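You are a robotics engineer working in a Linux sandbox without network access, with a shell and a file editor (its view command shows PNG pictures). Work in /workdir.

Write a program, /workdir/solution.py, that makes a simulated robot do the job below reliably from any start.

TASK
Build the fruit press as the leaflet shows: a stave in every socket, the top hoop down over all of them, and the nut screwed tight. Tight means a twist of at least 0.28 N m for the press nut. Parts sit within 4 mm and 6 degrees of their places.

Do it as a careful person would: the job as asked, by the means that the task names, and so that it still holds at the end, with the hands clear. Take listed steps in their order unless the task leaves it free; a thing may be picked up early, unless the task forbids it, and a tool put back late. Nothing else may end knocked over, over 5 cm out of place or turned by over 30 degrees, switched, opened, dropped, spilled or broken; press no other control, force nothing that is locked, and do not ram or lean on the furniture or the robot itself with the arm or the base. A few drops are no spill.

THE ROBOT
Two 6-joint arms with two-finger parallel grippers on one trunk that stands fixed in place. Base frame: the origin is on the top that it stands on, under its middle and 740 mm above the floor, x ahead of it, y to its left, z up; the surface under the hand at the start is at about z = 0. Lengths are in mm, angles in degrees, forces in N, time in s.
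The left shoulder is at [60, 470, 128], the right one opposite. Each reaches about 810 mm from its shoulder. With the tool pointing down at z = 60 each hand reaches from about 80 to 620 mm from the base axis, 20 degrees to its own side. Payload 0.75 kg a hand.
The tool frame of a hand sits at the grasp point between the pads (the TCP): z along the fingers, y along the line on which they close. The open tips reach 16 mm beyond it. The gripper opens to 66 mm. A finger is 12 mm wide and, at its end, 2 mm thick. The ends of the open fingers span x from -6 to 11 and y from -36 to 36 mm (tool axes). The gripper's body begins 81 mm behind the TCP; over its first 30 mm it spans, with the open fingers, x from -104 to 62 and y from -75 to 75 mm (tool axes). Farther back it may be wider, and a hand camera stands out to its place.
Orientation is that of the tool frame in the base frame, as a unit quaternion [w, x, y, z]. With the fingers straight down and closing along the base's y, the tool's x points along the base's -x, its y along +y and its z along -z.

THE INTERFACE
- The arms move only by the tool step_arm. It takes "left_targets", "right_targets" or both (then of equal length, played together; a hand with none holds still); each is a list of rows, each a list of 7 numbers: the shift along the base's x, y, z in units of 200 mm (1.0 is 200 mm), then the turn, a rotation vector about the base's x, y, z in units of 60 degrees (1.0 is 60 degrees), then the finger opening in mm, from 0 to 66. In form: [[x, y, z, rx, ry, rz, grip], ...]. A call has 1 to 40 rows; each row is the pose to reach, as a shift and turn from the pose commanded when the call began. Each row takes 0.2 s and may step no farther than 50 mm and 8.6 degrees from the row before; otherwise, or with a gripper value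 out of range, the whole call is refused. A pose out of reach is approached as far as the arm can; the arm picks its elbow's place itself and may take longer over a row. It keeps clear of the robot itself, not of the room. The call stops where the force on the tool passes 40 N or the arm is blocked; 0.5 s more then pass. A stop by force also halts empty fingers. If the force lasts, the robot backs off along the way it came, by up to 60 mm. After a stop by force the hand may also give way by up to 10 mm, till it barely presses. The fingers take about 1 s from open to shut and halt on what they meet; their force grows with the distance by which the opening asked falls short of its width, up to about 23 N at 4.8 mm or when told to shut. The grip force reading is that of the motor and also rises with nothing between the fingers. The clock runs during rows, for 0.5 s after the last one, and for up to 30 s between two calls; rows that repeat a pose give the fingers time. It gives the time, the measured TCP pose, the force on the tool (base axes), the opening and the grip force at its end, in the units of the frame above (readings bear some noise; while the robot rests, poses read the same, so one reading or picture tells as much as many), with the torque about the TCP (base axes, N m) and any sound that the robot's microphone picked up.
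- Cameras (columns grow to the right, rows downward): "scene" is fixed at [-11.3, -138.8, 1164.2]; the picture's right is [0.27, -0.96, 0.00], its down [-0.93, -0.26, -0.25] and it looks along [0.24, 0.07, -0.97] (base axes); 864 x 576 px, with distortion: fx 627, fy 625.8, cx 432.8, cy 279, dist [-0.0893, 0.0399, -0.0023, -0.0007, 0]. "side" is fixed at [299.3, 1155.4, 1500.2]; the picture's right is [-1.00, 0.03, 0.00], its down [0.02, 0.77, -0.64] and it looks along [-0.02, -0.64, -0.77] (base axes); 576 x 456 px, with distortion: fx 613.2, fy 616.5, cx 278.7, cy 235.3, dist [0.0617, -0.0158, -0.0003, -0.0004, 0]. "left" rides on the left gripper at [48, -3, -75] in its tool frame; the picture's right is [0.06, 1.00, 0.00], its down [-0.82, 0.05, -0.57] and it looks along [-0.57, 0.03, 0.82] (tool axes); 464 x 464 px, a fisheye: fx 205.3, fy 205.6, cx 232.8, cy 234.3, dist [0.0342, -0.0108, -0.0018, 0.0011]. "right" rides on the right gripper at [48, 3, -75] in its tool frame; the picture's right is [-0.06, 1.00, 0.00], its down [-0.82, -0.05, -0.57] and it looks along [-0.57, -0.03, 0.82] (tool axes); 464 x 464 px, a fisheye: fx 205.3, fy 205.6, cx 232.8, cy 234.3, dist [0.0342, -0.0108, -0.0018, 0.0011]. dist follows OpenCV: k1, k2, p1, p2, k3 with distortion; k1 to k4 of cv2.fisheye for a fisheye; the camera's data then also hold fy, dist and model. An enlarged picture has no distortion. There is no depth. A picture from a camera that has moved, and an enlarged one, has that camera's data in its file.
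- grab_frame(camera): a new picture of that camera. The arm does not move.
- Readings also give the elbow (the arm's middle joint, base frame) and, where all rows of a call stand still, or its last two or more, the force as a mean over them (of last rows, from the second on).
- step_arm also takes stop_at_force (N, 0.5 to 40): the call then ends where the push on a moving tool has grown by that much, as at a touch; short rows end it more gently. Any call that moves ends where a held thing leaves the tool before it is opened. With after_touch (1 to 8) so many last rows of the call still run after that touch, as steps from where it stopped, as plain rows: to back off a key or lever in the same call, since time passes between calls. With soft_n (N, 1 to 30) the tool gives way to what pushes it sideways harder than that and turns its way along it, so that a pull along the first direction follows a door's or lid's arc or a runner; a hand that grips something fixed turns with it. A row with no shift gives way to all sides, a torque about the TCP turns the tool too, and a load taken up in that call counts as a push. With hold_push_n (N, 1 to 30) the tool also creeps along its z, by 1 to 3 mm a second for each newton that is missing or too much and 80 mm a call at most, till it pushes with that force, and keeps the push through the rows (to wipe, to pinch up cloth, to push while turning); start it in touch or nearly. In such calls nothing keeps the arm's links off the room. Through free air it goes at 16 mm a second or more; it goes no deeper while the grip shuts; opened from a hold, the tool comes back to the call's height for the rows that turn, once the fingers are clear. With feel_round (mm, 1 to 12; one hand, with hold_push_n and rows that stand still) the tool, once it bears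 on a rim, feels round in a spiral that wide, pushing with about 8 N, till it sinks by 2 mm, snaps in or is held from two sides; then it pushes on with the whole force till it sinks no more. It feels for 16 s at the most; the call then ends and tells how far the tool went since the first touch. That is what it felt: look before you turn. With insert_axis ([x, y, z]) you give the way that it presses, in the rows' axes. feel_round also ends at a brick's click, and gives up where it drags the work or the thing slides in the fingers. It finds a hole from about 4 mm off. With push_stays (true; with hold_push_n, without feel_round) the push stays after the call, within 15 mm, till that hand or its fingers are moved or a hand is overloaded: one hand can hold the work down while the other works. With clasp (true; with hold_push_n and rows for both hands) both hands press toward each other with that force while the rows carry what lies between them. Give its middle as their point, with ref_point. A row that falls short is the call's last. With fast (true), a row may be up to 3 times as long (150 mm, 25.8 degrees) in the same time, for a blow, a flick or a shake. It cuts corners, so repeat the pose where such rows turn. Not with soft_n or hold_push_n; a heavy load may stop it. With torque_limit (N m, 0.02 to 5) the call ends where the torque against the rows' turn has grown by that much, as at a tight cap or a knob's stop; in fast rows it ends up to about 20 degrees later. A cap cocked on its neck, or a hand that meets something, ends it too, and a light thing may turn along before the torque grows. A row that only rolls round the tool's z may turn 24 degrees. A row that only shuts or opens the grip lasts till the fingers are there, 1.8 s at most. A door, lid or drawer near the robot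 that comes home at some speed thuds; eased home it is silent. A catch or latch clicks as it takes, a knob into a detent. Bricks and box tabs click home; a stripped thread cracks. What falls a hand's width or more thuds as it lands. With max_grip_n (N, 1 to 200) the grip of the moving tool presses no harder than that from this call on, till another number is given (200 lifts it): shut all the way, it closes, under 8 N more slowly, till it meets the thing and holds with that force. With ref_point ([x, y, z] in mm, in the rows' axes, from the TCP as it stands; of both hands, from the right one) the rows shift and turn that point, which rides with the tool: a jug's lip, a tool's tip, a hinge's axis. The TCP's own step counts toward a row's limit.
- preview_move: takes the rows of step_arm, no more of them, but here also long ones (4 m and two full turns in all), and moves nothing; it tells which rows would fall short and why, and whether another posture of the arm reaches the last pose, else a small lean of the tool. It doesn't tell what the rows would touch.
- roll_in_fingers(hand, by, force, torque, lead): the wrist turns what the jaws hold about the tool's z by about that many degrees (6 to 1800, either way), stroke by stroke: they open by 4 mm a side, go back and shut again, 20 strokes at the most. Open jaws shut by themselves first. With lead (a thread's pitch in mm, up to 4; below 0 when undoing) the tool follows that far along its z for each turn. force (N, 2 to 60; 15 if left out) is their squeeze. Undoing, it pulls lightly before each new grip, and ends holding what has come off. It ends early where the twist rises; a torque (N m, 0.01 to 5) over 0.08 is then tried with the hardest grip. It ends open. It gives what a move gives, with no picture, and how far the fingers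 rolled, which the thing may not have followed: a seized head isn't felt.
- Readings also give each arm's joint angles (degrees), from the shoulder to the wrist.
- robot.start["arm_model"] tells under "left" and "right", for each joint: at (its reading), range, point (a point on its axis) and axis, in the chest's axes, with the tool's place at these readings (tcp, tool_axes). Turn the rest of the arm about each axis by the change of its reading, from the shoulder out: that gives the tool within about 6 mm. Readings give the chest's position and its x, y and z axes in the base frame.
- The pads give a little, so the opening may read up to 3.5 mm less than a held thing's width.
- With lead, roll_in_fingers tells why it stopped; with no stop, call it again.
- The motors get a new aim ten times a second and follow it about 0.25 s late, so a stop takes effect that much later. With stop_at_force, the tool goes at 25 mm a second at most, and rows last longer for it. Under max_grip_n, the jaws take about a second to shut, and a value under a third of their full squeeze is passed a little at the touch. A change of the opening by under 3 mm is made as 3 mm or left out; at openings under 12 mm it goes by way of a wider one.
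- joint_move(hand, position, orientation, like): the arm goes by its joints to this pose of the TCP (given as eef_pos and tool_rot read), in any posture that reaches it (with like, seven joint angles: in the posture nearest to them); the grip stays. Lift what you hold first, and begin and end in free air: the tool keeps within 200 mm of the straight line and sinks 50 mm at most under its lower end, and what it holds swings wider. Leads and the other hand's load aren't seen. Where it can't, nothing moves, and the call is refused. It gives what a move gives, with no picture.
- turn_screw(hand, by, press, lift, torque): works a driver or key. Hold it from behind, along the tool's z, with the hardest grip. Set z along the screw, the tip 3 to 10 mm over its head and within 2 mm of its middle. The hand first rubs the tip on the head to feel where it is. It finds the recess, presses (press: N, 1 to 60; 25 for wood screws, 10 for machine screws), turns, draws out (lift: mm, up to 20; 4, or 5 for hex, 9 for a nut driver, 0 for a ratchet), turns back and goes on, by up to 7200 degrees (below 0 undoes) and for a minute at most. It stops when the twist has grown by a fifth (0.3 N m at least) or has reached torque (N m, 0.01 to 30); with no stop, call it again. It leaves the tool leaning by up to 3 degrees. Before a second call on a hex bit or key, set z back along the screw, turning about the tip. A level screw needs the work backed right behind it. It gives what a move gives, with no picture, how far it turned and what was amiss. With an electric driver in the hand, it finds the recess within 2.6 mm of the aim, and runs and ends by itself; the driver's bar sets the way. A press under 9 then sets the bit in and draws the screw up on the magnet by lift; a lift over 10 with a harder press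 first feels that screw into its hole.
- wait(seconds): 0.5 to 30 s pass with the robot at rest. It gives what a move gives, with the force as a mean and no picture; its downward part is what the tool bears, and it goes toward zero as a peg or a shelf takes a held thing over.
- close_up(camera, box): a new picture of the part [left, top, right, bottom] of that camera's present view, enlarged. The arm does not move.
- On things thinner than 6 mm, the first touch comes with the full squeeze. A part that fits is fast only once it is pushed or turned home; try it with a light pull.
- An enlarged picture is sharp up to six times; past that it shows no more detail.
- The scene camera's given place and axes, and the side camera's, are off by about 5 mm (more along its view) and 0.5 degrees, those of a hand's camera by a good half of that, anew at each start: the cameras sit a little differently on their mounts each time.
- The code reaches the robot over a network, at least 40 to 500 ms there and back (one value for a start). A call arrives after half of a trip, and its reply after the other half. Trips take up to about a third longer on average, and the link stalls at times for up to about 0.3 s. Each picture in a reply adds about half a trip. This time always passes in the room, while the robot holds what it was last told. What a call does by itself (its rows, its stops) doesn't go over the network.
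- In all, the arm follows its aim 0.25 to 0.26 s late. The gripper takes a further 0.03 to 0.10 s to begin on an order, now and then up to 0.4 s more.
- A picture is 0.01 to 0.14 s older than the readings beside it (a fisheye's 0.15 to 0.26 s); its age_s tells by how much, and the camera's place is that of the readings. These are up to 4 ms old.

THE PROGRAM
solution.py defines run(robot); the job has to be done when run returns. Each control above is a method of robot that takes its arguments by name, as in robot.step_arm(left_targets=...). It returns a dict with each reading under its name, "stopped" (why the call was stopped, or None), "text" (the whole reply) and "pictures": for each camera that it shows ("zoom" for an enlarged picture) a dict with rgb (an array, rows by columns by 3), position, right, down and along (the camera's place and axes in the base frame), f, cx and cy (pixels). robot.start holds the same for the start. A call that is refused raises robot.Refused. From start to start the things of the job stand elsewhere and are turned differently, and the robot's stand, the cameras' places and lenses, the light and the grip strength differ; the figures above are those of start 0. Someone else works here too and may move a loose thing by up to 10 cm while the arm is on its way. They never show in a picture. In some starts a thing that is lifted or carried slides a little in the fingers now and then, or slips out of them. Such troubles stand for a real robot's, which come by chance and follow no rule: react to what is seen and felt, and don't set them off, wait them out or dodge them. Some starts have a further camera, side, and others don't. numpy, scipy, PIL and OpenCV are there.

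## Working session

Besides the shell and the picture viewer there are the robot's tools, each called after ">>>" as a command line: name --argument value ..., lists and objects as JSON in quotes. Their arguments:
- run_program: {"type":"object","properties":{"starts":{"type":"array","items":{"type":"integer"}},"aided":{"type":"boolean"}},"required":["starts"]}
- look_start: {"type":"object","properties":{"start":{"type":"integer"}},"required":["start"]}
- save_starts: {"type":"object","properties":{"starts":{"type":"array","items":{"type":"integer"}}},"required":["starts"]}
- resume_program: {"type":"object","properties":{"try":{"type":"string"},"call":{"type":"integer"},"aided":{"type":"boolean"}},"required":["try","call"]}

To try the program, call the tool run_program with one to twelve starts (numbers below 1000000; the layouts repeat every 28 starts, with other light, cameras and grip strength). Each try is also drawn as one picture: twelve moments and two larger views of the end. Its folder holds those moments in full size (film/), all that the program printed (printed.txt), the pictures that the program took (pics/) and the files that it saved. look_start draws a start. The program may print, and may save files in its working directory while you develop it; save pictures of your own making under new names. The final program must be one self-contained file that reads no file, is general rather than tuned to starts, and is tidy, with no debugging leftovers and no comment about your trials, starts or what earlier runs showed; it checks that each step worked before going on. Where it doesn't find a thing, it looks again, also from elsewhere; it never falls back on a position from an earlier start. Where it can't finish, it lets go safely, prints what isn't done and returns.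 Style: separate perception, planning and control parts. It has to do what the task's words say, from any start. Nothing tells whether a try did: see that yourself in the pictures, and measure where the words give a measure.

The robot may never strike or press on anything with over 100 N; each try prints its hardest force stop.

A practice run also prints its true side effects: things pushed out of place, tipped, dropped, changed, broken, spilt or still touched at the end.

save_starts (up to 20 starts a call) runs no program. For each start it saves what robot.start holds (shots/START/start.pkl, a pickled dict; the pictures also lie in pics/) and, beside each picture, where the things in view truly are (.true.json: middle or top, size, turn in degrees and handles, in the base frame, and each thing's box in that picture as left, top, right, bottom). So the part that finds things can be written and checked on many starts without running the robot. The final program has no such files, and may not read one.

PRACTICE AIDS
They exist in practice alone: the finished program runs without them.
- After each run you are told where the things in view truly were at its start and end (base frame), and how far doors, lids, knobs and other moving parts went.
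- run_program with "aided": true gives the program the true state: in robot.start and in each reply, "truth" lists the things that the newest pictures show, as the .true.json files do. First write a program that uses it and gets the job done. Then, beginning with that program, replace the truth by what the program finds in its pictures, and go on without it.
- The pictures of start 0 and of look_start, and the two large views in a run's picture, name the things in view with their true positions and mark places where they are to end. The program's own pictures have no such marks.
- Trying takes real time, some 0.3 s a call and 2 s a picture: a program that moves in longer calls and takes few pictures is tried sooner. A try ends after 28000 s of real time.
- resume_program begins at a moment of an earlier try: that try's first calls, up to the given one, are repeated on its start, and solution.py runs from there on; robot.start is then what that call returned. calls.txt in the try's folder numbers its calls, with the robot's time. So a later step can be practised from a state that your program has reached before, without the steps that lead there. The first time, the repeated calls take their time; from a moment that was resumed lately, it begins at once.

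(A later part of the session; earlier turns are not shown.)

```bash
cd /workdir; cat src/60_control.py src/65_rig.py
```

```text
# =============================================================================
# Control: one arm
# =============================================================================

class Arm:
    """One arm: its readings, its commanded posture and the play between the two.

    Friction lets each joint rest anywhere in a band round its command.  The
    band's middle and half width are tracked, and every move commands a joint
    beyond its goal by just that much.
    """

    STILL = np.array([0.02, 0.03, 0.03, 0.04, 0.04, 0.1])
    SCATTER = np.array([0.08, 0.15, 0.22, 0.1, 0.1, 0.15])

    def __init__(self, robot, hand):
        self.robot, self.hand = robot, hand
        start = robot.start
        self.linkage = Linkage(np.add(start["arm_model"][hand]["point"][1], start["chest position"]))
        self.body = fixtures(self.linkage.shoulder)
        self.read(start)
        self.fisheye = View(start["pictures"][hand])
        self.given_mount = inverse(self.reading) @ self.fisheye.camera
        self.calibration = Calibration(self.linkage, self.given_mount)
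        self.command, self.opening, self.in_step = self.linkage.joints(self.reading), 66.0, False
        self.play = np.zeros((6, 2))
        self.doubt = np.tile(np.diag([0.2, 0.12]) ** 2, (6, 1, 1))
        self.stopped = None
        self.load = self.grasp = self.in_hand = None

    def read(self, reply):
        w, x, y, z = reply[self.hand + "_tool_rot"]
        self.reading = pose(reply[self.hand + "_eef_pos"], Rotation.from_quat([x, y, z, w]).as_matrix())
        q = np.array(reply[self.hand + "_joint angles"], float)[[0, 1, 3, 4, 5, 6]]
        q *= [-1, 1, 1, -1, 1, -1] if self.hand == "left" else 1
        weights = np.r_[[1 / 0.06] * 3, [1 / 0.08] * 3]
        misfit = step_between(self.linkage.tool(q), self.reading, self.reading[:3, 3])
        rows = np.r_[self.linkage.jacobian(q) * weights[:, None], np.eye(6) / 0.04]
        self.q = q + np.linalg.lstsq(rows, np.r_[misfit * weights, np.zeros(6)], rcond=None)[0]
        self.width = reply[self.hand + "_grip_width"]
        self.twist = abs(np.dot(reply[self.hand + "_ft_torque"], self.reading[:3, 2]))
        self.reply = reply

    @property
    def tool(self):
        return self.calibration.tool(self.q)

    @property
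    def load_pose(self):
        return self.tool @ self.in_hand

    @property
    def burden(self):
        """What it holds, as a list of (shape, pose) pairs."""
        return [(self.load.kind.shape, self.load_pose)] if self.load else []

    @property
    def is_holding(self):
        return max(self.grasp.width - 4.5, 0.5) < self.width < self.grasp.width + 3.5

    def could_hold(self, T):
        """Whether the pads would lie flat on the load if that were at the pose T."""
        G = self.grasp.tool
        step = step_between(G, inverse(T) @ self.tool, carry(G, PAD))
        return norm(np.cross(step[:3], G[:3, 1])) < 12 and abs(step[3:] @ G[:3, 1]) < 4.5

    def tool_for(self, T, z):
        """The tool pose that has the load over the pose T at the height z."""
        return shifted(T, UP * (z - T[2, 3])) @ inverse(self.in_hand)

    def outlook(self, T):
        """The view, for planning, that the hand's camera would have with the tool at T."""
        self.fisheye.camera = T @ self.calibration.mount()
        self.fisheye.screens = [(finger_shape(self.width), T)] + ([(self.load.kind.shape, T @ self.in_hand)] if self.load else [])
        return self.fisheye

    def look(self, points=None):
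        """A picture of the hand's camera, enlarged on the points if there are any."""
        if points is None:
            view = camera_view(self.robot, self.hand)
        else:
            view = View(self.robot.close_up(camera=self.hand, box=self.outlook(self.tool).box_round(points))["pictures"]["zoom"])
        misfit = step_between(self.linkage.tool(self.q), view.camera @ inverse(self.given_mount), self.linkage.tool(self.q)[:3, 3])
        self.q = self.q + np.linalg.solve(self.linkage.jacobian(self.q), misfit)
        view.camera = self.tool @ self.calibration.mount()
        view.screens = [(finger_shape(self.width), self.tool)]
        return view

    def band(self, q):
        """Middle and half width of the range in which reading minus command comes to rest."""
        load = loads(q)
        middle = np.array([0, 0, 0.25, 0, 0.1, 0]) + np.array([0, 2.07, 0, 0.6, 0.36, 0]) * load
        half = np.array([0.14, 0.46 + 1.13 * abs(load[1]), 0.4, 0.12, 0.23, 0.24])
        return middle + self.play[:, 0], np.maximum(half + self.play[:, 1], 0.3 * half)

    def send(self, commands, **options):
        """Plays joint commands as rows, with more put in where they are too far apart."""
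        rows = [q for a, b in zip([self.command, *commands], commands) for q in self.linkage.rows_between(a, b)]
        self.stopped = None
        while rows and not self.stopped:
            origin = self.linkage.tool(self.command)
            steps = [step_between(origin, self.linkage.tool(q), origin[:3, 3]) for q in rows[:40]]
            targets = [[*map(float, step[3:] / 200), *map(float, step[:3] / 60), float(self.opening)] for step in steps]
            try:
                reply = self.robot.step_arm(**{self.hand + "_targets": targets}, **options)
            except self.robot.Refused as refusal:
                raise Setback(f"a move was refused: {refusal}") from refusal
            self.read(reply)
            self.command, rows = rows[len(steps) - 1], rows[40:]
            self.stopped = reply["stopped"] or ("out of reach" if "out of reach" in reply["text"] else None)
        if self.stopped:
            self.command, self.in_step = self.q - self.band(self.q)[0], False
        return not self.stopped

    def follow(self, path, free=True, rest=1):
        """Moves through postures.  In free air the outcome corrects the friction bands, and a stop is a setback."""
        commands, command, last, way = [], self.command, self.q, np.zeros(6)
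        for q in path:
            moves = np.abs(q - last) > self.STILL
            way, last = np.where(moves, np.sign(q - last), way), np.where(moves, q, last)
            middle, half = self.band(last)
            if not commands and len(path) > 1:
                commands.append(np.where(moves, self.q - middle + 0.7 * way * half, command))
            command = np.where(way != 0, last - middle + way * half, command)
            commands.append(command.clip(JOINT_LOW + [2, 2, 12, 2, 2, 2], JOINT_HIGH - 2))
        before = self.q
        if not self.send(commands + commands[-1:] * rest) and free:
            raise Setback(f"the {self.hand} arm was stopped: {self.stopped}")
        if free:
            self.learn(way, min(np.abs(self.q - before).max(), 40))

    def learn(self, way, travel):
        self.doubt += np.diag([0.02 + 0.002 * travel, 0.005 + 0.001 * travel]) ** 2
        middle, half = self.band(self.q)
        for j in np.flatnonzero(way):
            sight = np.array([1.0, -way[j]])
            gain = self.doubt[j] @ sight / (sight @ self.doubt[j] @ sight + (0.8 * self.SCATTER[j]) ** 2)
            self.play[j] += gain * (self.q[j] - self.command[j] - middle[j] + way[j] * half[j])
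            self.doubt[j] -= np.outer(gain, sight @ self.doubt[j])

    def fall_in_step(self):
        """Makes the commanded posture known again, by a joint move on the spot."""
        T = self.linkage.tool(self.command)
        x, y, z, w = Rotation.from_matrix(T[:3, :3]).as_quat()
        with contextlib.suppress(self.robot.Refused):
            self.read(self.robot.joint_move(hand=self.hand, position=[float(v) for v in T[:3, 3]],
                                            orientation=[float(v) for v in (w, x, y, z)],
                                            like=self.reply[self.hand + "_joint angles"]))
            self.in_step = True

    def slide(self, T, pace=6.0, **options):
        """Moves the tool along a straight line, pace mm a row."""
        start = self.tool
        step = step_between(start, T, start[:3, 3])
        count = int(max(norm(step[3:]) / pace, norm(step[:3]) / 4)) + 1
        path = [self.calibration.joints(blend(start, T, (i + 1) / count)) for i in range(count)]
        if any(q is None for q in path):
            raise Setback("a pose is out of reach")
        self.follow(path, **options)

    def trim(self, T, point, side, height=2.0, angle=1.0, along=UP):
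        """Brings a point of the tool within side, height (taken along a direction) and angle of its place.

        Every joint that is moved lands a little off, so only those move that are worth it.
        """
        weights = np.eye(6) / angle
        weights[3:, 3:] = np.eye(3) / side + np.outer(along, along) * (1 / height - 1 / side)
        for _ in range(5):
            pivot = carry(self.tool, point)
            miss = weights @ step_between(self.tool, T, pivot)
            if norm(miss) < 1:
                return
            slopes = weights @ self.linkage.jacobian(self.q, carry(self.linkage.tool(self.q), point))
            choices = []
            for used in list(itertools.product((0, 1), repeat=6))[1:]:
                part = slopes * used
                change = np.linalg.solve(part.T @ part + 0.01 * np.eye(6), part.T @ miss)
                left = np.sum((miss - part @ change) ** 2)
                choices.append((left + 0.35 * np.sum((part * self.SCATTER) ** 2), tuple(change)))
            self.follow([self.q + min(choices)[1]])

    def grip(self, opening):
        """Sets the fingers' opening with the arm at ease, pushing on nothing."""
        self.doubt[1:3, 0, 0] += 0.15 ** 2
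        self.opening = opening
        self.send([self.q - self.band(self.q)[0]] * 2)

    def roll(self, angle, **options):
        """Rolls the tool on by an angle, gently; False if it was stopped."""
        shares = np.linspace(0, 1, int(abs(angle) / 6) + 2)[1:]
        return self.send([self.command + np.eye(6)[5] * angle * share for share in [*shares, 1]], **options)
# =============================================================================
# Control: getting about and looking
# =============================================================================

PARKED = np.array([0.0, -55.0, 120.0, 0.0, 110.0, 0.0])
TABLE = (-60, 760), (-720, 720)
LOOKOUTS = [np.array([x, y * side, 90.0]) for x, y in ((170, 110), (420, 120), (220, 320), (420, 380), (260, 520))
            for side in (1, -1)]


class Rig:
    """Both arms with their cameras.  One arm works at a time, while the other is folded away."""

    def __init__(self, robot):
        self.robot = robot
        self.arms = [Arm(robot, "left"), Arm(robot, "right")]
        self.world = World(self.arms)
        self.scene_error = None

    def nearest(self, point):
        return min(self.arms, key=lambda arm: norm(point - arm.linkage.shoulder))

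    def go(self, arm, q):
        """Goes to a posture by a free way.  If there is none, or it is stopped, it gets clear for the next try."""
        points, point, other = hand_skin(arm.width), PAD, self.world.other(arm)
        if arm.load:
            points, point = np.r_[points, carry(arm.in_hand, part_skin(arm.load.kind))], arm.in_hand[:3, 3]
        obstacles = self.world.obstacles() + arm_solids(other, other.q, other.width) + other.burden
        try:
            arm.follow(route(arm, q, points, point, obstacles), rest=2)
        except Setback:
            arm.slide(shifted(arm.tool, way_clear(arm, points, obstacles)), free=False)
            raise
        if not arm.in_step:
            arm.fall_in_step()

    def park(self, arm):
        if np.abs(arm.q - PARKED).max() > 5:
            self.go(arm, PARKED)

    def travel(self, arm, q):
        self.park(self.world.other(arm))
        self.go(arm, q)

    def hover(self, arm, T, point):
        """Travels to a tool pose, leaning back about a point of the tool if the reach asks for it."""
        self.travel(arm, leaning(arm, T, carry(T, point))[0])

    def see_fingers(self, arm):
        """Measures where the camera sits against the fingertips."""
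        arm.grip(44)
        view = arm.look(carry(arm.tool, [(3, -30, 16), (3, 30, 16), (15, -40, -15), (15, 40, -15)]))
        view.screens = []
        fit = measure(view, finger_shape(arm.width), arm.tool, (0.4, 0.4, 0.4, 3, 3, 3), pivot=carry(arm.tool, (0, 0, 16)))
        if fit.support > SEEN:
            arm.calibration.seat = inverse(fit.pose) @ view.camera
        arm.grip(66)

    def see_press(self, arm):
        """Takes the arm's bearings from the press, if it is seen."""
        press, view = self.world.press, arm.look()
        shape, others = self.world.outline(press)
        pivot, spread = carry(press.pose, (0, 0, 60)), np.array([0.4, 0.4, 0.4, 2.2, 2.2, 2.2])
        if arm.calibration.is_made:
            fit = measure(view, shape, press.pose, spread, others + arm.burden, pivot)
            if fit.support < SURE:
                wide = measure(view, shape, press.pose, 3 * spread, others + arm.burden, pivot)
                fit = wide if wide.support > fit.support + 0.07 else fit
        else:
            fit = seek_press(view, press.pose, others)
        if fit.support > SEEN:
            arm.calibration.add_sighting(arm.q, press.pose @ inverse(fit.pose) @ view.camera, fit.information, pivot)
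        return fit.support > SEEN

    def calibrate(self, arm):
        """Looks at the press from four postures, unless that has been done."""
        if arm.calibration.is_made:
            return
        self.see_fingers(arm)
        for tilt, roll, side in ((15, 0, 0), (20, 80, 12), (35, -10, 0), (15, -80, -12), (25, 40, -8), (5, -40, 8), (0, 0, 0)):
            self.travel(arm, overlook(arm, carry(self.world.press.pose, (0, 0, 50)), tilt, roll, side))
            if self.see_press(arm) and arm.calibration.is_made:
                return
        raise Setback(f"the {arm.hand} hand's camera does not see the press")

    def see(self, arm, shape, starts, spread, others=(), pivot=None, is_possible=lambda T: True):
        """The pose of a shape near one of the starts, or None.  In doubt it looks again, three times as widely."""
        best = Fit(None)
        for spread in (np.array(spread), 3 * np.array(spread)):
            view = arm.look(carry(starts[0], shape.frame(2 * spread[3])))
            for start in starts:
                fit = measure(view, shape, start, spread, others, pivot)
                best = fit if fit.support > best.support and is_possible(fit.pose) else best
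                if best.support > SURE:
                    return best.pose
        return best.pose if best.support > SEEN else None

    def see_load(self, arm):
        """Measures how the part sits in the fingers, in which it may have swung."""
        kind, others = arm.load.kind, self.world.standing()
        if path := unveiling(arm, others):
            arm.follow(path, free=False)
        pivot, taken = carry(arm.tool, PAD), arm.tool @ inverse(arm.grasp.tool)
        swung = [nudged(taken, np.r_[arm.tool[:3, 1] * angle, 0, 0, 0], pivot) for angle in (0, 15, -15, 30, -30, 50, -50)]
        for starts in ([arm.load_pose], swung) if arm.is_holding else ():
            T = self.see(arm, kind.shape, starts, kind.spread(arm.load_pose, 3, 2, 1.5, 1.5), others, pivot, arm.could_hold)
            if T is not None:
                arm.in_hand = inverse(arm.tool) @ T
                return
        raise Setback(f"the {kind.name} is not seen in the hand")

    def locate(self, arm, thing, lean, side, height=3.0):
        """Measures a thing's pose anew.  One that is not seen is lost, unless it is on the spindle."""
        shape, others = self.world.outline(thing)
        spread = thing.kind.spread(thing.pose, lean, max(1.5, side / 2), side, height)
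        may_be_turned = thing.kind in (BLOCK, NUT) and not thing.seat and not thing.is_astray
        T = self.see(arm, shape, turned(thing.pose, 30)[:6 if may_be_turned else 1], spread, others + arm.burden)
        if T is None:
            if not (thing.seat and thing.seat.on_spindle):
                self.world.lose(thing)
            raise Setback(f"the {thing.kind.name} is not seen where it should be")
        self.world.place(thing, T)

    def scene(self):
        """The scene camera's view with both arms folded away."""
        for arm in self.arms:
            self.park(arm)
        view = camera_view(self.robot, "scene")
        if self.scene_error is None:
            self.scene_error = misplacement(view, [arm.linkage.shoulder for arm in self.arms])
        view.camera = self.scene_error @ view.camera
        return view

    def view_from(self, arm, q, point):
        """The view of a hand's camera in a posture, lined up with the press or rack that is near the point."""
        self.travel(arm, q)
        arm.grip(66)
        view = arm.look()
        bases = [thing for thing in self.world.known() if thing.kind in (PRESS, EMPTY_RACK)]
        for base in sorted(bases, key=lambda base: norm(base.pose[:3, 3] - point))[:1]:
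            shape, others = self.world.outline(base)
            fit = measure(view, shape, base.pose, (0.7, 0.7, 1, 4, 4, 3), others, base.kind.middle(base.pose))
            if fit.support > SEEN and norm(base.pose[:3, 3] - point) < 250:
                view.camera = base.pose @ inverse(fit.pose) @ view.camera
        return view

    def glance(self, point):
        """The view of the nearer hand's camera over a point."""
        arm = self.nearest(point)
        if self.world.press.pose is not None:
            self.calibrate(arm)
        return self.view_from(arm, overlook(arm, point * (1, 1, 0) + UP * 90), point)


class Finder(Rig):
    """Keeps track of where the things are."""

    def lookouts(self, near):
        """Views of the table with the area that each covers: the scene camera's, then the hands', the nearest first."""
        yield self.screened(self.scene()), TABLE
        for point in sorted(LOOKOUTS, key=lambda point: norm(point - near)):
            with contextlib.suppress(Setback):
                area = [(max(low, value - 270), min(high, value + 270)) for value, (low, high) in zip(point, TABLE)]
                yield self.screened(self.glance(point)), area

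    def spot(self, thing, view, area):
        """Looks in one view for a thing that stands on the table."""
        world, kind = self.world, thing.kind
        for start in candidates(view, kind, area, functools.partial(world.has_room, kind)):
            T = confirm(view, kind, start, world.standing())
            if T is not None and world.has_room(kind, flat(T)):
                return world.place(thing, flat(T))

    def screened(self, view):
        """The view without the robot and the leaflet, whose outlines and drawings could pass for parts."""
        arms = [arm for arm in self.arms if norm(arm.tool[:3, 3] - view.eye) > 150]
        view.screens += self.world.fixed + [solid for arm in arms for solid in arm_solids(arm, arm.q, arm.width)]
        view.screens += [(LEAFLET.shape, thing.pose) for thing in self.world.known() if thing.kind is LEAFLET]
        return view

    def haunts(self, thing):
        """Views in which to look for a part that may have fallen, each with a place and some poses that are worth a try."""
        world, kind, place = self.world, thing.kind, thing.kind.middle(thing.last_pose)
        seats = [seat.pose for seat in world.vacant(kind) if norm((seat.pose - thing.last_pose)[:2, 3]) < 30]
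        yield self.scene(), place, seats[:2] + [thing.last_pose]
        for T in candidates(self.screened(self.scene()), kind, TABLE, functools.partial(world.has_room, kind))[:2]:
            if norm((T[:3, 3] - place)[:2]) > 0.7 * RUMMAGE_REACH:
                yield self.scene(), T[:3, 3], [T]
        with contextlib.suppress(Setback):
            yield self.glance(place), place, seats[:2]
        for point in sorted(LOOKOUTS, key=lambda point: norm(point - place)):
            yield self.scene(), point, []
            with contextlib.suppress(Setback):
                yield self.glance(point), point, []

    def second_look(self, kind, pairs, eye):
        """Looks from close by at a part for which a view from the eye gave (score, pose) pairs.  Gives the best such pair."""
        def best(pairs, default=(0, None)):
            return max([default] + [pair for pair in pairs if self.world.could_lie(kind, pair[1])], key=lambda pair: pair[0])

        poses = distinct(kind, [T for score, T in pairs if score > pairs[0][0] - 0.25], 4)
        middle, known = kind.middle(poses[0]), self.world.standing()
        view = self.screened(self.view_from(*best_overlook(self.world, kind, poses[0]), middle))
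        starts = [shifted(T, unit(middle - eye) * depth) for T in poses for depth in (0, 14, -14, 28, -28)]
        found = best(scored(view.closer(carry(poses[0], kind.shape.frame(30))), kind, starts, 5, known))
        return found if found[0] > SURE else best(itertools.chain(*suspects(view, kind, middle, known)), found)

    def trace(self, thing):
        """Looks for a part that may lie any way up, first round its last place.  The longer it takes, the less proof is asked."""
        score, T = 0, None
        for count, (view, centre, starts) in enumerate(self.haunts(thing)):
            for pairs in suspects(self.screened(view), thing.kind, centre, self.world.standing(), starts)[:3]:
                if score <= SURE:
                    with contextlib.suppress(Setback):
                        score, T = max((score, T), self.second_look(thing.kind, pairs, view.eye), key=lambda pair: pair[0])
            if score > max(SEEN, SURE - 0.05 * count):
                return self.world.place_fallen(thing, T)

    def find(self, things):
        """Looks for things from one lookout after another till all are found."""
        for thing in things:
            if thing.handled:
                self.trace(thing)
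        standing = [thing for thing in things if not thing.handled]
        places = [thing.last_pose[:3, 3] for thing in standing if thing.last_pose is not None]
        for view, area in self.lookouts(places[0] if places else np.zeros(3)) if standing else ():
            for thing in standing:
                if thing.pose is None:
                    self.spot(thing, view, area)
            if all(thing.pose is not None for thing in standing):
                return
        for thing in standing:
            if thing.pose is None and thing.last_pose is not None and thing.kind in GRASPS:
                self.trace(thing)

    def review(self):
        """Checks that the loose parts are still where they were, and looks anew for those that aren't or have fallen."""
        world, view = self.world, self.screened(self.scene())
        parts = [thing for thing in world.known() if thing.kind in GRASPS and not thing.seat]
        gone = [part for part in parts if part.is_astray or confirm(view, part.kind, part.pose, world.standing(part)) is None]
        for part in gone:
            world.lose(part)
        self.find(gone)
```

```bash
cd /workdir; cat src/70_job.py; cat dev/hooks.py dev/go.sh dev/st.py dev/dry.py dev/brief.sh
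```

```text
# =============================================================================
# Control: taking and leaving parts
# =============================================================================

class Handler(Finder):
    """Carries out moves, and checks each part of them."""

    def close_in(self, arm, thing, G):
        """Brings the tool from 50 mm off to the pose G in a thing's frame, measuring the thing on the way."""
        planned = thing.pose @ G
        self.locate(arm, thing, 3 if thing.is_astray else 1.5 if thing.handled else 0.5, 2.5 if thing.seat else 8)
        if differs(planned, thing.pose @ G, 12, 18):
            raise Setback(f"the {thing.kind.name} has moved")
        arm.slide(shifted(thing.pose @ G, way_off(planned) * 22), 14, rest=0)
        arm.slide(shifted(thing.pose @ G, way_off(planned) * 2), 7)
        self.locate(arm, thing, 1 if thing.is_astray else 0.5, 1.5, 1.5)
        if differs(arm.tool, thing.pose @ G, 8, 10):
            raise Setback(f"the fingers did not get to the {thing.kind.name}")
        arm.trim(thing.pose @ G, PAD, 1.4, 1.5, 2)

    def approach(self, arm, thing, G, opening):
        """Brings the tool down to the pose G in a thing's frame."""
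        self.hover(arm, shifted(thing.pose @ G, way_off(thing.pose @ G) * 50), PAD)
        arm.grip(opening)
        if thing.seat and thing.seat.base.kind is EMPTY_RACK:
            planned = thing.pose
            self.locate(arm, thing.seat.base, 0.5, 8)
            if differs(planned, thing.pose, 10, 28):
                raise Setback("the rack has moved")
        self.close_in(arm, thing, G)

    def shove(self, shove):
        arm = shove.arm
        self.world.mishaps[shove.way] += 1
        self.approach(arm, shove.thing, shove.G, 0)
        self.world.lose(shove.thing)
        start = arm.tool
        arm.slide(shifted(start, shove.shift), 4, free=False)
        arm.slide(shifted(start, UP * 8), 10, free=False)
        arm.slide(shifted(start, way_off(start) * 50), 10)

    def grab(self, arm, thing, grasp, turn_over):
        """Shuts the fingers on a part, and takes it for the arm's load."""
        arm.grasp, arm.in_hand = grasp, inverse(arm.tool) @ thing.pose @ turn_over
        arm.in_hand[1, 3] -= carry(arm.in_hand, carry(grasp.tool, PAD))[1]
        arm.grip(0)
        thing.handled = True
        if not arm.is_holding:
            arm.grip(grasp.gape)
            raise Setback(f"the {thing.kind.name} was missed")
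        self.world.lose(thing)
        arm.load = thing

    def take(self, move):
        arm, thing, is_loose = move.arm, move.thing, not move.thing.seat
        turn_over = inverse(thing.pose) @ move.take.pose
        self.approach(arm, thing, turn_over @ move.grasp.tool, move.grasp.gape)
        self.grab(arm, thing, move.grasp, turn_over)
        if is_loose and (shift := way_out(self.world, arm)).any():
            arm.slide(shifted(arm.tool, shift + UP * 4), 5, free=False)
        arm.slide(shifted(arm.tool, UP * 32), 6)
        self.see_load(arm)

    def pass_on(self, giver):
        """Passes the load to the other hand, which takes it from its top."""
        thing, taker = giver.load, self.world.other(giver)
        cost, q, grasp, stance = meeting(self.world, giver, thing.kind, inverse(giver.in_hand), giver.width)
        if cost == np.inf:
            raise Setback(f"the hands cannot meet at the {thing.kind.name}")
        turn_over = inverse(giver.calibration.tool(q) @ giver.in_hand) @ stance.pose
        taker.grip(grasp.gape)
        self.travel(giver, q)
        self.see_load(giver)
        T = giver.load_pose @ turn_over @ grasp.tool
        self.go(taker, leaning(taker, shifted(T, way_off(T) * 50), T[:3, 3])[0])
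        try:
            thing.pose = giver.load_pose
            self.close_in(taker, thing, turn_over @ grasp.tool)
            self.grab(taker, thing, grasp, turn_over)
            giver.load = None
            giver.grip(giver.grasp.release)
            giver.slide(shifted(giver.tool, -20 * giver.tool[:3, 2]), 5, free=False)
        finally:
            thing.pose = None
            for arm in (giver, taker):
                arm.slide(shifted(arm.tool, -40 * arm.tool[:3, 2]), 8, free=False)
        self.see_load(taker)

    def stance_as_held(self, arm, seat, T):
        """The stance for leaving the load at the pose T of a seat, as it now sits in the fingers."""
        stance = leaving(arm, seat, inverse(arm.in_hand), arm.grasp.release, self.world.obstacles(), [T])
        if stance.cost == np.inf:
            raise Setback(f"the {seat.kind.name} has slid in the fingers")
        return stance

    @staticmethod
    def peck(arm, seat, T):
        """Lines the load up just over its entry and lowers it by the shoulder alone, which keeps it in line."""
        entry, point = T[2, 3] + seat.depth, arm.in_hand[:3, 3]
        q = arm.calibration.joints(arm.tool_for(T, entry))
        if q is None:
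            raise Setback("a pose is out of reach")
        way = arm.linkage.jacobian(q, carry(arm.linkage.tool(q), point))[3:, 1]
        down = np.eye(6)[1] / -way[2]
        ready = arm.calibration.tool(q - 6.5 * down)
        arm.slide(ready, free=False)
        arm.trim(ready, point, 0.4 if seat.on_spindle else 0.7, 3, 1.2, unit(way))
        depth = arm.load_pose[2, 3] - max(entry - 11, T[2, 3])
        arm.follow([arm.q + down * depth * share for share in (0.25, 0.5, 0.75, 1)], free=False)
        return seat.depth < 8 or arm.load_pose[2, 3] < entry - 5

    def insert(self, arm, seat, stance):
        """Gets the load past the seat's entry, trying round the place where that is seen.  Gives the stance as it is then."""
        turn_over = inverse(seat.pose) @ stance.pose
        entry = seat.pose[2, 3] + seat.depth
        for ring in np.array([1, -1, 1.6]) * (1.3 if seat.on_spindle else 2.0):
            if seat.on_spindle:
                above = vantage(self.world, arm, arm.tool_for(seat.pose @ turn_over, entry + 26))
            else:
                above = arm.tool_for(seat.pose @ turn_over, entry + (30 if seat.kind is STAVE else 20))
            self.hover(arm, above, arm.in_hand[:3, 3])
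            self.see_load(arm)
            if seat.base is not self.world.press:
                self.locate(arm, seat.base, 0.5, 4)
            elif not self.see_press(arm):
                raise Setback("the press is not seen")
            stance = Stance(stance.cost, seat.pose @ turn_over, stance.drop)
            arm.slide(arm.tool_for(stance.pose, entry + (24 if seat.kind is STAVE else 16)), 15)
            for offset in [np.zeros(3), *circle(ring, 0, 3)]:
                if differs(arm.grasp.tool, inverse(arm.in_hand), 4, 4):
                    stance = self.stance_as_held(arm, seat, stance.pose)
                if self.peck(arm, seat, shifted(stance.pose, offset)):
                    return stance
                arm.slide(shifted(arm.tool, UP * 10), free=False)
                self.see_load(arm)
        raise Setback(f"the {seat.kind.name} does not go in")

    def release(self, arm, T, seat=None):
        """Opens the fingers, takes the part to be at the pose T and lifts the hand off it."""
        thing, arm.load = arm.load, None
        thing.pose, thing.seat = T, seat
        arm.grip(arm.grasp.release)
        arm.slide(shifted(arm.tool, way_off(arm.tool) * 24), 6)

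    def leave(self, arm, seat, stance):
        """Leaves the load at a seat and sees how it sits."""
        thing = arm.load
        if seat.base:
            stance = self.insert(arm, seat, stance)
        else:
            self.hover(arm, arm.tool_for(stance.pose, stance.pose[2, 3] + 25), arm.in_hand[:3, 3])
        height = stance.pose[2, 3] + (stance.drop or (-1.5 if seat.base else -3))
        arm.slide(arm.tool_for(stance.pose, height), 8, free=False)
        if not arm.is_holding:
            raise Setback(f"the {thing.kind.name} has slipped out of the fingers")
        if seat.base and arm.load_pose[2, 3] > height + 12:
            raise Setback(f"the {thing.kind.name} sticks on its way down")
        self.release(arm, stance.pose, seat if seat.base else None)
        self.locate(arm, thing, 1.5, 1.5 if seat.base else 4, 5)

    def put_down(self, arm):
        """Frees the hand of its load: in a rack if it can, else on the table, else where it is."""
        thing, world = arm.load, self.world
        arm.grip(0)
        thing.last_pose, place = arm.load_pose, arm.load_pose[:3, 3]
        seats = [seat for seat in world.vacant(STAVE) if thing.kind is STAVE and seat.base is not world.press]
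        seats = sorted(itertools.filterfalse(world.is_blocked, seats), key=lambda seat: norm(seat.pose[:3, 3] - place))[:4]
        for R in (*thing.kind.rests, arm.load_pose[:3, :3]):
            seats += table_seats(world, thing, R, [arm])
        for seat in seats:
            if not arm.load or not arm.is_holding:
                break
            stance = leaving(arm, seat, inverse(arm.in_hand), arm.grasp.release, world.obstacles())
            if stance.cost < np.inf:
                with contextlib.suppress(*TROUBLES):
                    self.leave(arm, seat, stance)
        if arm.load:
            thing.last_pose, arm.load = arm.load_pose, None
            arm.grip(arm.grasp.release)

    def free_hands(self):
        for arm in self.arms:
            if arm.load:
                self.put_down(arm)


# =============================================================================
# Control: the job
# =============================================================================

TIGHT = 0.7


class Builder(Handler):
    """Works through the leaflet's steps."""

    def __init__(self, robot):
        super().__init__(robot)
        self.doubts, self.is_tight = [], False

    def inspect(self, seat):
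        """Looks from above at a part that is at a seat, to see whether it sits properly."""
        thing, arm = self.world.occupant(seat), self.nearest(seat.pose[:3, 3])
        self.travel(arm, overlook(arm, seat.pose[:3, 3] * (1, 1, 0) + UP * 45, 10))
        arm.grip(66)
        self.see_press(arm)
        self.locate(arm, thing, 1.5, 2, 5)
        thing.fitted = seat.misfit(thing.pose) < 1

    def advance(self, seat):
        """Takes the next step toward filling a seat."""
        world = self.world
        self.find(world.missing(seat.kind, *((RACK, EMPTY_RACK) if seat.kind is STAVE else ())))
        if world.occupant(seat):
            self.inspect(seat)
            if world.filled(seat):
                return
        move = next_move(world, seat)
        if isinstance(move, Shove):
            return self.shove(move)
        try:
            self.take(move)
            if isinstance(move, Swap):
                self.pass_on(move.arm)
                return self.free_hands()
            self.leave(move.arm, move.seat, move.leave)
        except Setback:
            if move.arm.load or move.thing.pose is not None:
                world.mishaps[move.arm, move.grasp] += 1
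            raise
        move.thing.fitted = move.seat is seat and seat.misfit(move.thing.pose) < 1

    def persist(self, action, is_done, tries):
        """Repeats an action till it has done its work.  After a setback it frees the hands and looks the table over."""
        while tries > 0:
            tries -= 1
            try:
                action()
            except TROUBLES as setback:
                print(f"Setback: {setback}")
                tries -= 4 * isinstance(setback, Impasse)
                self.free_hands()
                with contextlib.suppress(*TROUBLES):
                    self.review()
            if is_done():
                return True
        return False

    def fill(self, seat):
        """Fills a seat.  A part that is in but won't sit quite properly is left so, and noted."""
        if not self.persist(lambda: self.advance(seat), lambda: self.world.filled(seat), 14):
            thing = self.world.occupant(seat)
            if not thing or not seat.holds(thing.pose):
                raise Setback(f"the {seat.kind.name} could not be fitted")
            thing.fitted = True
            self.doubts.append(f"a {seat.kind.name} does not seem to sit properly")

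    def see_nut(self, arm, nut):
        starts = [nut.pose @ upright(0, 0, 0, yaw) for yaw in (0, 25, -25, 50, -50, 75, -75)]
        T = self.see(arm, NUT.shape, starts, (2, 2, 6, 2, 2, 2), [(PRESS.shape, self.world.press.pose)])
        if T is None:
            raise Setback("the press nut is not seen on the spindle")
        nut.pose = flat(T, T[2, 3])

    def stroke(self, arm, nut):
        """Turns the nut by half a turn, with the open fingers against its wings.  True if it resists."""
        across = heading(arm.calibration.tool(spanner(arm, nut.pose, 42))[:3, 1])
        roll = wrap(across - yaw_of(nut.pose) - 35, 180) - 35
        arm.follow([spanner(arm, nut.pose, 42, roll)])
        arm.follow([spanner(arm, nut.pose, height, roll) for height in (34, 26, 19, 13)])
        resists = False
        if not arm.roll(110 - arm.q[5], torque_limit=0.15):
            for _ in range(16):
                resists = arm.twist > TIGHT
                if resists or not arm.roll(2.0):
                    break
        nut.pose = upright(*nut.pose[:3, 3], heading(arm.tool[:3, 1]) - 32)
        arm.roll(arm.q[5] - arm.command[5] - 12)
        arm.follow([spanner(arm, nut.pose, height, arm.q[5]) for height in (19, 26, 34, 42)])
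        return resists

    def tighten(self):
        """Screws the nut down till its twist rises, and sees that it has come down on the washer."""
        nut = self.world.occupant(self.world.steps[-1][0])
        arm = self.nearest(nut.pose[:3, 3])
        self.travel(arm, spanner(arm, nut.pose, 42))
        arm.grip(42)
        self.see_press(arm)
        self.see_nut(arm, nut)
        for _ in range(20):
            resists = self.stroke(arm, nut)
            self.see_nut(arm, nut)
            if resists:
                self.is_tight = nut.pose[2, 3] < NUT_SEAT + 5
                return

    def survey(self):
        self.find(self.world.missing(*STOCK))
        if self.world.press.pose is None:
            raise Setback("the press is not to be seen")
        for arm in self.arms:
            self.calibrate(arm)

    def build(self):
        if not self.persist(self.survey, lambda: all(arm.calibration.is_made for arm in self.arms), 3):
            raise Setback("the arms could not take their bearings")
        for step in self.world.steps:
            while seats := [seat for seat in step if not self.world.filled(seat)]:
                self.fill(hardest(self.world, seats))
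        self.persist(self.tighten, lambda: self.is_tight, 4)

    def withdraw(self):
        """Leaves both hands empty and clear of the work."""
        self.free_hands()
        for arm in self.arms * 2:
            with contextlib.suppress(Setback):
                self.park(arm)

    def undone(self):
        vacant = [f"a {seat.kind.name} is not fitted" for step in self.world.steps for seat in step if not self.world.filled(seat)]
< truncated lines 321-334 >
...linewidth=200)
LOG=[]; OUT=open('log.txt','w'); STATE=dict(calls=0,clock=0,b=None,quiet=0); MOVES=[]
def note(*a): print(*a,file=OUT,flush=True)
_G=globals()
_NAMES={id(k.shape):n for n,k in list(_G.items()) if isinstance(k,Kind) and n!='FEET'}; _NAMES[id(RIMS)]='RIMS'
def keep(name,view,**k):
    if not hasattr(view,'raw'): view.raw=cv2.imencode('.png',view.image.astype(np.uint8),[cv2.IMWRITE_PNG_COMPRESSION,1])[1]
    LOG.append(dict(name=name,png=view.raw,camera=view.camera.copy(),focal=view.focal,centre=view.centre,lens=view.lens,distortion=view.distortion,call=STATE['calls'],**k))
_measure=measure
def measure(view,shape,start,spread,others=(),pivot=None,**k):
    f=_measure(view,shape,start,spread,others,pivot,**k)
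    if not STATE['quiet']:
        n=_NAMES.get(id(shape),'other'); px=visible_edges(view,shape,f.pose,others)[1]
        keep(n,view,pose=f.pose,start=start,spread=spread,px=px,support=f.support,pivot=pivot,others=[(_NAMES[id(s)],T) for s,T in others if id(s) in _NAMES],screens=[T for s,T in view.screens],width=STATE.get('width'))
        note('    #%d %s %.2f n%d'%(len(LOG)-1,n,f.support,f.count),step_between(start,f.pose,start[:3,3] if pivot is None else pivot))
    return f
_candidates=candidates
def candidates(view,kind,*a,**k):
    STATE['quiet']+=1; t=time.process_time()
    try: r=_candidates(view,kind,*a,**k)
    finally: STATE['quiet']-=1
    keep('search '+kind.name,view); note('   #%d candidates %s'%(len(LOG)-1,kind.name),[tuple(np.r_[T[:2,3],yaw_of(T)].round().astype(int).tolist()) for T in r],'%.1fs'%(time.process_time()-t)); return r
_suspects=suspects
def _kn(known): return [(_NAMES[id(s)],T) for s,T in known if id(s) in _NAMES]
_scored=scored
def scored(view,kind,poses,depth,known):
    STATE['quiet']+=1
    try: r=_scored(view,kind,poses,depth,known)
    finally: STATE['quiet']-=1
    keep('scored '+kind.name,view,pose=r[0][1],support=r[0][0],px=visible_edges(view,kind.shape,r[0][1],known)[1],poses=poses,known=_kn(known),table=view.table)
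    note('    #%d scored'%(len(LOG)-1),[(round(s,2),kind.middle(T).round().astype(int).tolist(),round(lean_of(T))) for s,T in r[:3]]); return r
_rummage=rummage
def rummage(view,kind,centre,known):
    r=_rummage(view,kind,centre,known); keep('rummage '+kind.name,view,px=visible_edges(view,kind.shape,r[0])[1],centre_=centre,known=_kn(known),table=view.table); return r
def suspects(view,kind,centre,known,starts=()):
    t=time.process_time(); n=len(LOG); r=_suspects(view,kind,centre,known,starts)
    note('   #%d suspects %s at %s'%(n,kind.name,centre),[(round(float(p[0][0]),2),kind.middle(p[0][1]).round().astype(int).tolist(),round(lean_of(p[0][1]))) for p in r],'%.1fs'%(time.process_time()-t)); return r
_second=Finder.second_look
def second_look(self,kind,pairs,eye):
    s,T=_second(self,kind,pairs,eye); note('   #%d SECOND %s %.2f'%(len(LOG)-1,kind.name,s),'' if T is None else 'at %s lean %.0f'%(kind.middle(T),lean_of(T))); return s,T
Finder.second_look=second_look
class Spy:
    def __init__(s,r): s.r=r; s.start=r.start; s.Refused=r.Refused
    def __getattr__(s,n):
        def f(**k):
            STATE['calls']+=1; r=getattr(s.r,n)(**k); STATE['clock']=r.get('clock') or STATE['clock']
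            if r.get('stopped') or 'sound' in r.get('text','') or 'out of reach' in r.get('text',''): note('    !',n,r.get('stopped'),'|',' '.join(l for l in r['text'].split('\n') if not l.startswith(('left_','right_','chest','clock')))[:300],r.get('sound'))
            return r
        return f
def where(arm):
    w=STATE['b'].world; T=arm.load_pose if arm.load else arm.tool; P=np.eye(4) if w.press.pose is None else w.press.pose
    return '%s %s lean %.1f w%.1f c%d t%.0f'%(arm.hand[0],carry(inverse(P),T[:3,3]),lean_of(T if arm.load else T@pose((0,0,0),FINGERS_DOWN)),arm.width,STATE['calls'],STATE['clock'])
def spy(cls,name):
    g=getattr(cls,name); static=isinstance(cls.__dict__[name],staticmethod)
    def f(*a,**k):
        c=STATE['calls']; arm=next(x for x in a if isinstance(x,Arm))
        if name=='look': STATE['width']=arm.width; return g(*a,**k)
        r=g(*a,**k); extra=''
        if name in('trim','slide'): extra=step_between(arm.tool,a[1],carry(arm.tool,a[2] if name=='trim' else PAD))
        if name=='stroke': extra='twist %.2f'%STATE.pop('twist',0)
        if name=='see_load': extra=step_between(arm.grasp.tool,inverse(arm.in_hand),carry(arm.grasp.tool,PAD))
        if name=='see_nut': extra=np.r_[a[2].pose[:3,3],yaw_of(a[2].pose)]
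        note('  %s%s %s +%d'%(name,'' if r is None else '=%s'%r,where(arm),STATE['calls']-c),extra); return r
    setattr(cls,name,staticmethod(f) if static else f)
for _n in('trim','slide','grip','look'): spy(Arm,_n)
spy(Rig,'go'); spy(Rig,'see_load'); spy(Handler,'peck'); spy(Builder,'stroke'); spy(Builder,'see_nut')
_roll=Arm.roll
def roll(self,*a,**k):
    r=_roll(self,*a,**k); STATE['twist']=max(STATE.get('twist',0),self.twist); return r
Arm.roll=roll
_follow=Arm.follow
def follow(self,path,*a,**k):
    q,u=self.q.copy(),self.command.copy(); r=_follow(self,path,*a,**k); MOVES.append((self.hand,len(path),k.get('free',True),q,u,path[-1],self.q.copy(),self.command.copy(),self.play.copy(),STATE['clock'])); return r
Arm.follow=follow
_next=next_move
def next_move(world,seat):
    t=time.process_time(); m=_next(world,seat)
    if isinstance(m,Shove): note('SHOVE %s %s cost %.1f from %s by %s (%.1fs)'%(seat.kind.name,m.arm.hand,m.cost,m.thing.pose[:3,3],m.shift,time.process_time()-t)); return m
    if isinstance(m,Swap): note('SWAP %s %s pinch %d cost %.1f (%.1fs)'%(seat.kind.name,m.arm.hand,PINCHES[seat.kind].index(m.grasp),m.cost,time.process_time()-t)); return m
    note('MOVE %s %s grasp %d cost %.1f drop %g %s from %s to %s (%.1fs)'%(seat.kind.name,m.arm.hand,(GRASPS[seat.kind]+[None]*(100-len(GRASPS[seat.kind]))+PINCHES[seat.kind]).index(m.grasp),m.cost,m.leave.drop,'' if m.seat is seat else 'RELAY',m.thing.pose[:3,3],carry(inverse(world.press.pose),m.seat.pose[:3,3]),time.process_time()-t)); return m
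_misfit=Seat.misfit
def misfit(self,T):
    r=_misfit(self,T); note('  MISFIT %s %.2f'%(self.kind.name,r),step_between(np.eye(4),inverse(self.pose)@T,np.zeros(3))); return r
Seat.misfit=misfit
_place=World.place
def place(self,thing,T):
    if thing.pose is None: note('  FOUND %s %s yaw %.0f lean %.0f'%(thing.kind.name,T[:3,3],yaw_of(T),lean_of(T)))
    return _place(self,thing,T)
World.place=place
def _setback(self,*a):
    Exception.__init__(self,*a); st=[f.name for f in traceback.extract_stack()[:-1] if f.name not in('f','<lambda>')]
    if 'column' not in st and not ('best_overlook' in st and 'leaning' in st): note('SETBACK',*a,'c%d'%STATE['calls'],'/'.join(st[-5:]))
Setback.__init__=_setback
def _registry():
    r={n:k for n,k in _G.items() if isinstance(k,(Kind,type)) and getattr(k,'__module__',None)==Kind.__module__}
    r.update({'%s/%d'%(k.name,i):g for k,gs in GRASPS.items() for i,g in enumerate(gs+PINCHES[k])}); return r
def dump(obj,path,robot):
    ids={id(v):n for n,v in _registry().items()}; ids[id(robot)]='robot'
    class P(pickle.Pickler):
        def persistent_id(s,o): return ids.get(id(o))
    with open(path,'wb') as f: P(f).dump(obj)
def checkpoint(b):
    note('CHECKPOINT call %d'%STATE['calls']); dump((b,STATE['calls']),'state_%d.pkl'%STATE['calls'],b.robot)
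Arm.body=fixtures(np.array([60,470,128.]))
def restore(robot,path):
    reg=_registry(); reg['robot']=robot
    class U(pickle.Unpickler):
        def persistent_load(s,n): return reg[n]
    b,STATE['calls']=U(open(path,'rb')).load(); STATE['b']=b; return b
def _slim(self):
    d=dict(self.__dict__); d['image']=np.zeros((2,2,3),np.float32); d['fields']={}; d['zoom']=None; d.pop('raw',None); return d
View.__getstate__=_slim
def _slim_arm(self):
    d=dict(self.__dict__); d['reply']={k:v for k,v in d['reply'].items() if k!='pictures'}; return d
Arm.__getstate__=_slim_arm
def _checked(name):
    g=getattr(Builder,name)
    def f(self,*a):
        try: checkpoint(self)
        except Exception as e: note('no checkpoint',repr(e))
        return g(self,*a)
    setattr(Builder,name,f)
_checked('advance'); _checked('tighten')
_init=Builder.__init__
def init(self,robot): STATE['b']=self; _init(self,robot)
Builder.__init__=init
_run=run
def run(robot):
    robot=Spy(robot)
    try: _G.get('experiment',_run)(robot)
    except Exception: traceback.print_exc(file=OUT); print(traceback.format_exc(limit=-3))
    finally:
        note('END calls %d clock %.0f cpu %.0f'%(STATE['calls'],STATE['clock'],time.process_time())); pickle.dump(LOG,open('log.pkl','wb')); pickle.dump(MOVES,open('moves.pkl','wb'))
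class Enough(Exception): pass
CFG=dict(restore=None,fills=99,p=0,seed=0,per=1,kinds=None,share=(0.1,0.95))
_fill=Builder.fill
def fill(self,seat):
    if CFG['fills']<=0: raise Enough()
    _fill(self,seat); CFG['fills']-=1
Builder.fill=fill
_follow2=Arm.follow
def follow(self,path,*a,**k):
    if self.load and len(path)>12 and CFG['p'] and getattr(self.load,'drops',0)<CFG['per'] and (not CFG['kinds'] or self.load.kind.name in CFG['kinds']):
        rng=np.random.default_rng(CFG['seed']*100000+STATE['calls'])
        if rng.random()<CFG['p']:
            n=max(2,int(len(path)*rng.uniform(*CFG['share']))); self.load.drops=getattr(self.load,'drops',0)+1
            _follow2(self,path[:n],free=False,rest=0); self.opening=min(66,self.width+8); note('INJECT drop',self.load.kind.name,where(self),self.load_pose[:3,3])
            _follow2(self,path[n:n+3] or path[-1:],free=False,rest=0); raise Setback('injected drop')
    return _follow2(self,path,*a,**k)
Arm.follow=follow
def resumed(robot):
    b=restore(robot,'/workdir/runs/'+CFG['restore']) if CFG['restore'] else Builder(robot)
    if 'prepare' in _G: prepare(b)
    try: b.build()
    except Setback as s: print('Stopped',s)
    except Enough: pass
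    b.withdraw(); print(b.undone())
experiment=resumed
#!/bin/bash
echo "CFG.update($1)" > /workdir/dev/e_x.py; [ -n "$2" ] && echo -e "$2" >> /workdir/dev/e_x.py
cd /workdir && python3 dev/build.py dev/hooks.py dev/e_x.py && echo built
import sys,os,pickle,time; sys.path.insert(0,'/workdir/dev')
import lib; from lib import *
np.set_printoptions(precision=1,suppress=True,linewidth=200)
Arm.body=fixtures(np.array([60,470,128.]))
def state(path):
    G=vars(lib); reg={n:k for n,k in G.items() if isinstance(k,(Kind,type))}; reg['robot']=None
    reg.update({'%s/%d'%(k.name,i):g for k,gs in GRASPS.items() for i,g in enumerate(gs+PINCHES[k])})
    class U(pickle.Unpickler):
        def persistent_load(s,n): return reg[n]
    return U(open('/workdir/runs/'+path,'rb')).load()[0]
def gname(k,g): return (GRASPS[k]+[None]*(100-len(GRASPS[k]))+PINCHES[k]).index(g)
"""Kinematic dry run of the whole control flow: dry.py STARTS (>=100: one or two loose things moved)"""
from st import *
import tplan, traceback, copy
REAL=fixtures(np.array([60,470,128.])); REAL[1]=limb(UP*80,np.array([-180,0,680]),21)
def follow(self,path,free=True,rest=1):
    b=B[0]; w=b.world
    if len(path)>12:
        pts=hand_skin(self.width)
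        if self.load: pts=np.r_[pts,carry(self.in_hand,part_skin(self.load.kind))]
        other=w.other(self); obs=w.obstacles()+arm_solids(other,other.q,other.width)
        if 'go' in [f.name for f in traceback.extract_stack()[-2:]]:
            g=[arm_clearance(self,q,pts,obs) for q in path]
            room=min(self.linkage.room(q) for q in path)
            if min(g[3:-3])<3 and min(g[3:-3])<min(g[0],g[-1])-1.6: EV.append('tight%.0f(%s)'%(min(g[3:-3]),CUR[0]))
            if room<0: EV.append('room%.0f(%s)'%(room,CUR[0]))
    nom=min(clearance(carry(self.linkage.tool(q-self.band(q)[0]),hand_skin(self.width))+UP*0,[]) *0+min(S.gap(carry(inverse(U)@self.linkage.tool(q-self.band(q)[0]),hand_skin(self.width))).min() for S,U in REAL) for q in path[::2])
    if nom<2: EV.append('BODY%.0f(%s)'%(nom,CUR[0]))
    self.q=np.array(path[-1]); self.command=self.q.copy()
Arm.follow=follow
Arm.fall_in_step=lambda s:None
def grip(self,o): self.opening=o; self.width=o if o or not self.grasp or SH[0] else self.grasp.width
Arm.grip=grip
Arm.trim=lambda s,*a,**k:None
def _sl(s,a):
    p=unveiling(a,s.world.standing())
    if p: z=a.load_pose[2,3]; a.q=p[-1]; EV.append("up%.0f(%s)"%(a.load_pose[2,3]-z,CUR[0][:5]))
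Rig.see_load=_sl
Rig.locate=lambda s,*a,**k:None
Rig.see_press=lambda s,a:True
Rig.see_fingers=lambda s,a:None
Builder.survey=lambda s:None
SH=[0]; CUR=['']; EV=[]; B=[None]
_sh=Handler.shove
def shove(self,m):
    T=m.thing.pose; SH[0]=1; EV.append('SHOVE')
    try: _sh(self,m)
    finally: SH[0]=0
    m.thing.pose=shifted(T,m.shift-12*unit(m.shift))
    for a in self.arms: self.park(a)
Handler.shove=shove
def find(self,things):
    for t in things: t.pose=t.last_pose
Finder.find=find
Finder.review=lambda s:[s.park(a) for a in s.arms]
def tighten(self):
    nut=self.world.occupant(self.world.steps[-1][0]); arm=self.nearest(nut.pose[:3,3]); self.travel(arm,spanner(arm,nut.pose,42)); self.is_tight=True
Builder.tighten=tighten
_adv=Builder.advance
def advance(self,seat): CUR[0]=seat.kind.name; _adv(self,seat)
Builder.advance=advance
_take=Handler.take
def take(self,m):
    if not isinstance(m,Swap) and m.seat.base is not self.world.press: EV.append('relay(%s)'%CUR[0])
    _take(self,m)
Handler.take=take
_rel=Handler.release
lib.print=lambda *a:EV.append('<%s|%s>'%(' '.join(map(str,a)),CUR[0]))
def displace(w,rng):
    for k in range(200):
        th=rng.choice([t for t in w.known() if t.kind in GRASPS and not t.seat]); T=th.pose
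        U=upright(*(T[:2,3]+circle(rng.uniform(40,100),0,36)[rng.integers(36),:2]),0,yaw_of(T)+rng.uniform(-40,40))
        if not all(lo<v<hi for v,(lo,hi) in zip(U[:2,3],((0,620),(-560,560)))): continue
        if clearance(carry(U,part_skin(th.kind))+UP*12,w.obstacles(th))>12:
            th.pose=U; return '%s->%s'%(th.kind.name,U[:2,3].round())
for s in map(int,sys.argv[1:]):
    b=state('025_start34/state_388.pkl'); B[0]=b; EV.clear(); t0=time.time(); rng=np.random.default_rng(s)
    w=tplan.mkworld(s); w.arms=b.arms; b.world=w; note=''
    for a in b.arms:
        a.q=PARKED.copy(); a.width=66; a.load=None; a.calibration.values[:6]=rng.normal(size=6)*1.7; a.calibration.local=np.eye(4)
    if s>=100: note=[displace(w,rng) for k in range(3)]
    try:
        for a in b.arms:
            for tilt, roll, side in ((15, 0, 0), (20, 80, 12), (35, -10, 0), (15, -80, -12)):
                CUR[0]='cal'; b.travel(a, overlook(a, carry(w.press.pose, (0, 0, 50)), tilt, roll, side))
        b.build()
    except Setback as e: EV.append('STOP %s'%e)
    b.withdraw()
    print(s,s%28,note,'OK' if not b.undone() else 'FAIL '+str(b.undone()[:1]),' '.join(EV)[:700],'%.0fs'%(time.time()-t0),flush=True)
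#!/bin/bash
grep -v '^  slide\|^  grip\|^  trim\|^  go \|^    #\|see_load\|^  stroke\|see_nut' /workdir/runs/$(printf %03d $1)_start${2:-*}/log.txt | tr -s ' ' | cut -c1-190
```

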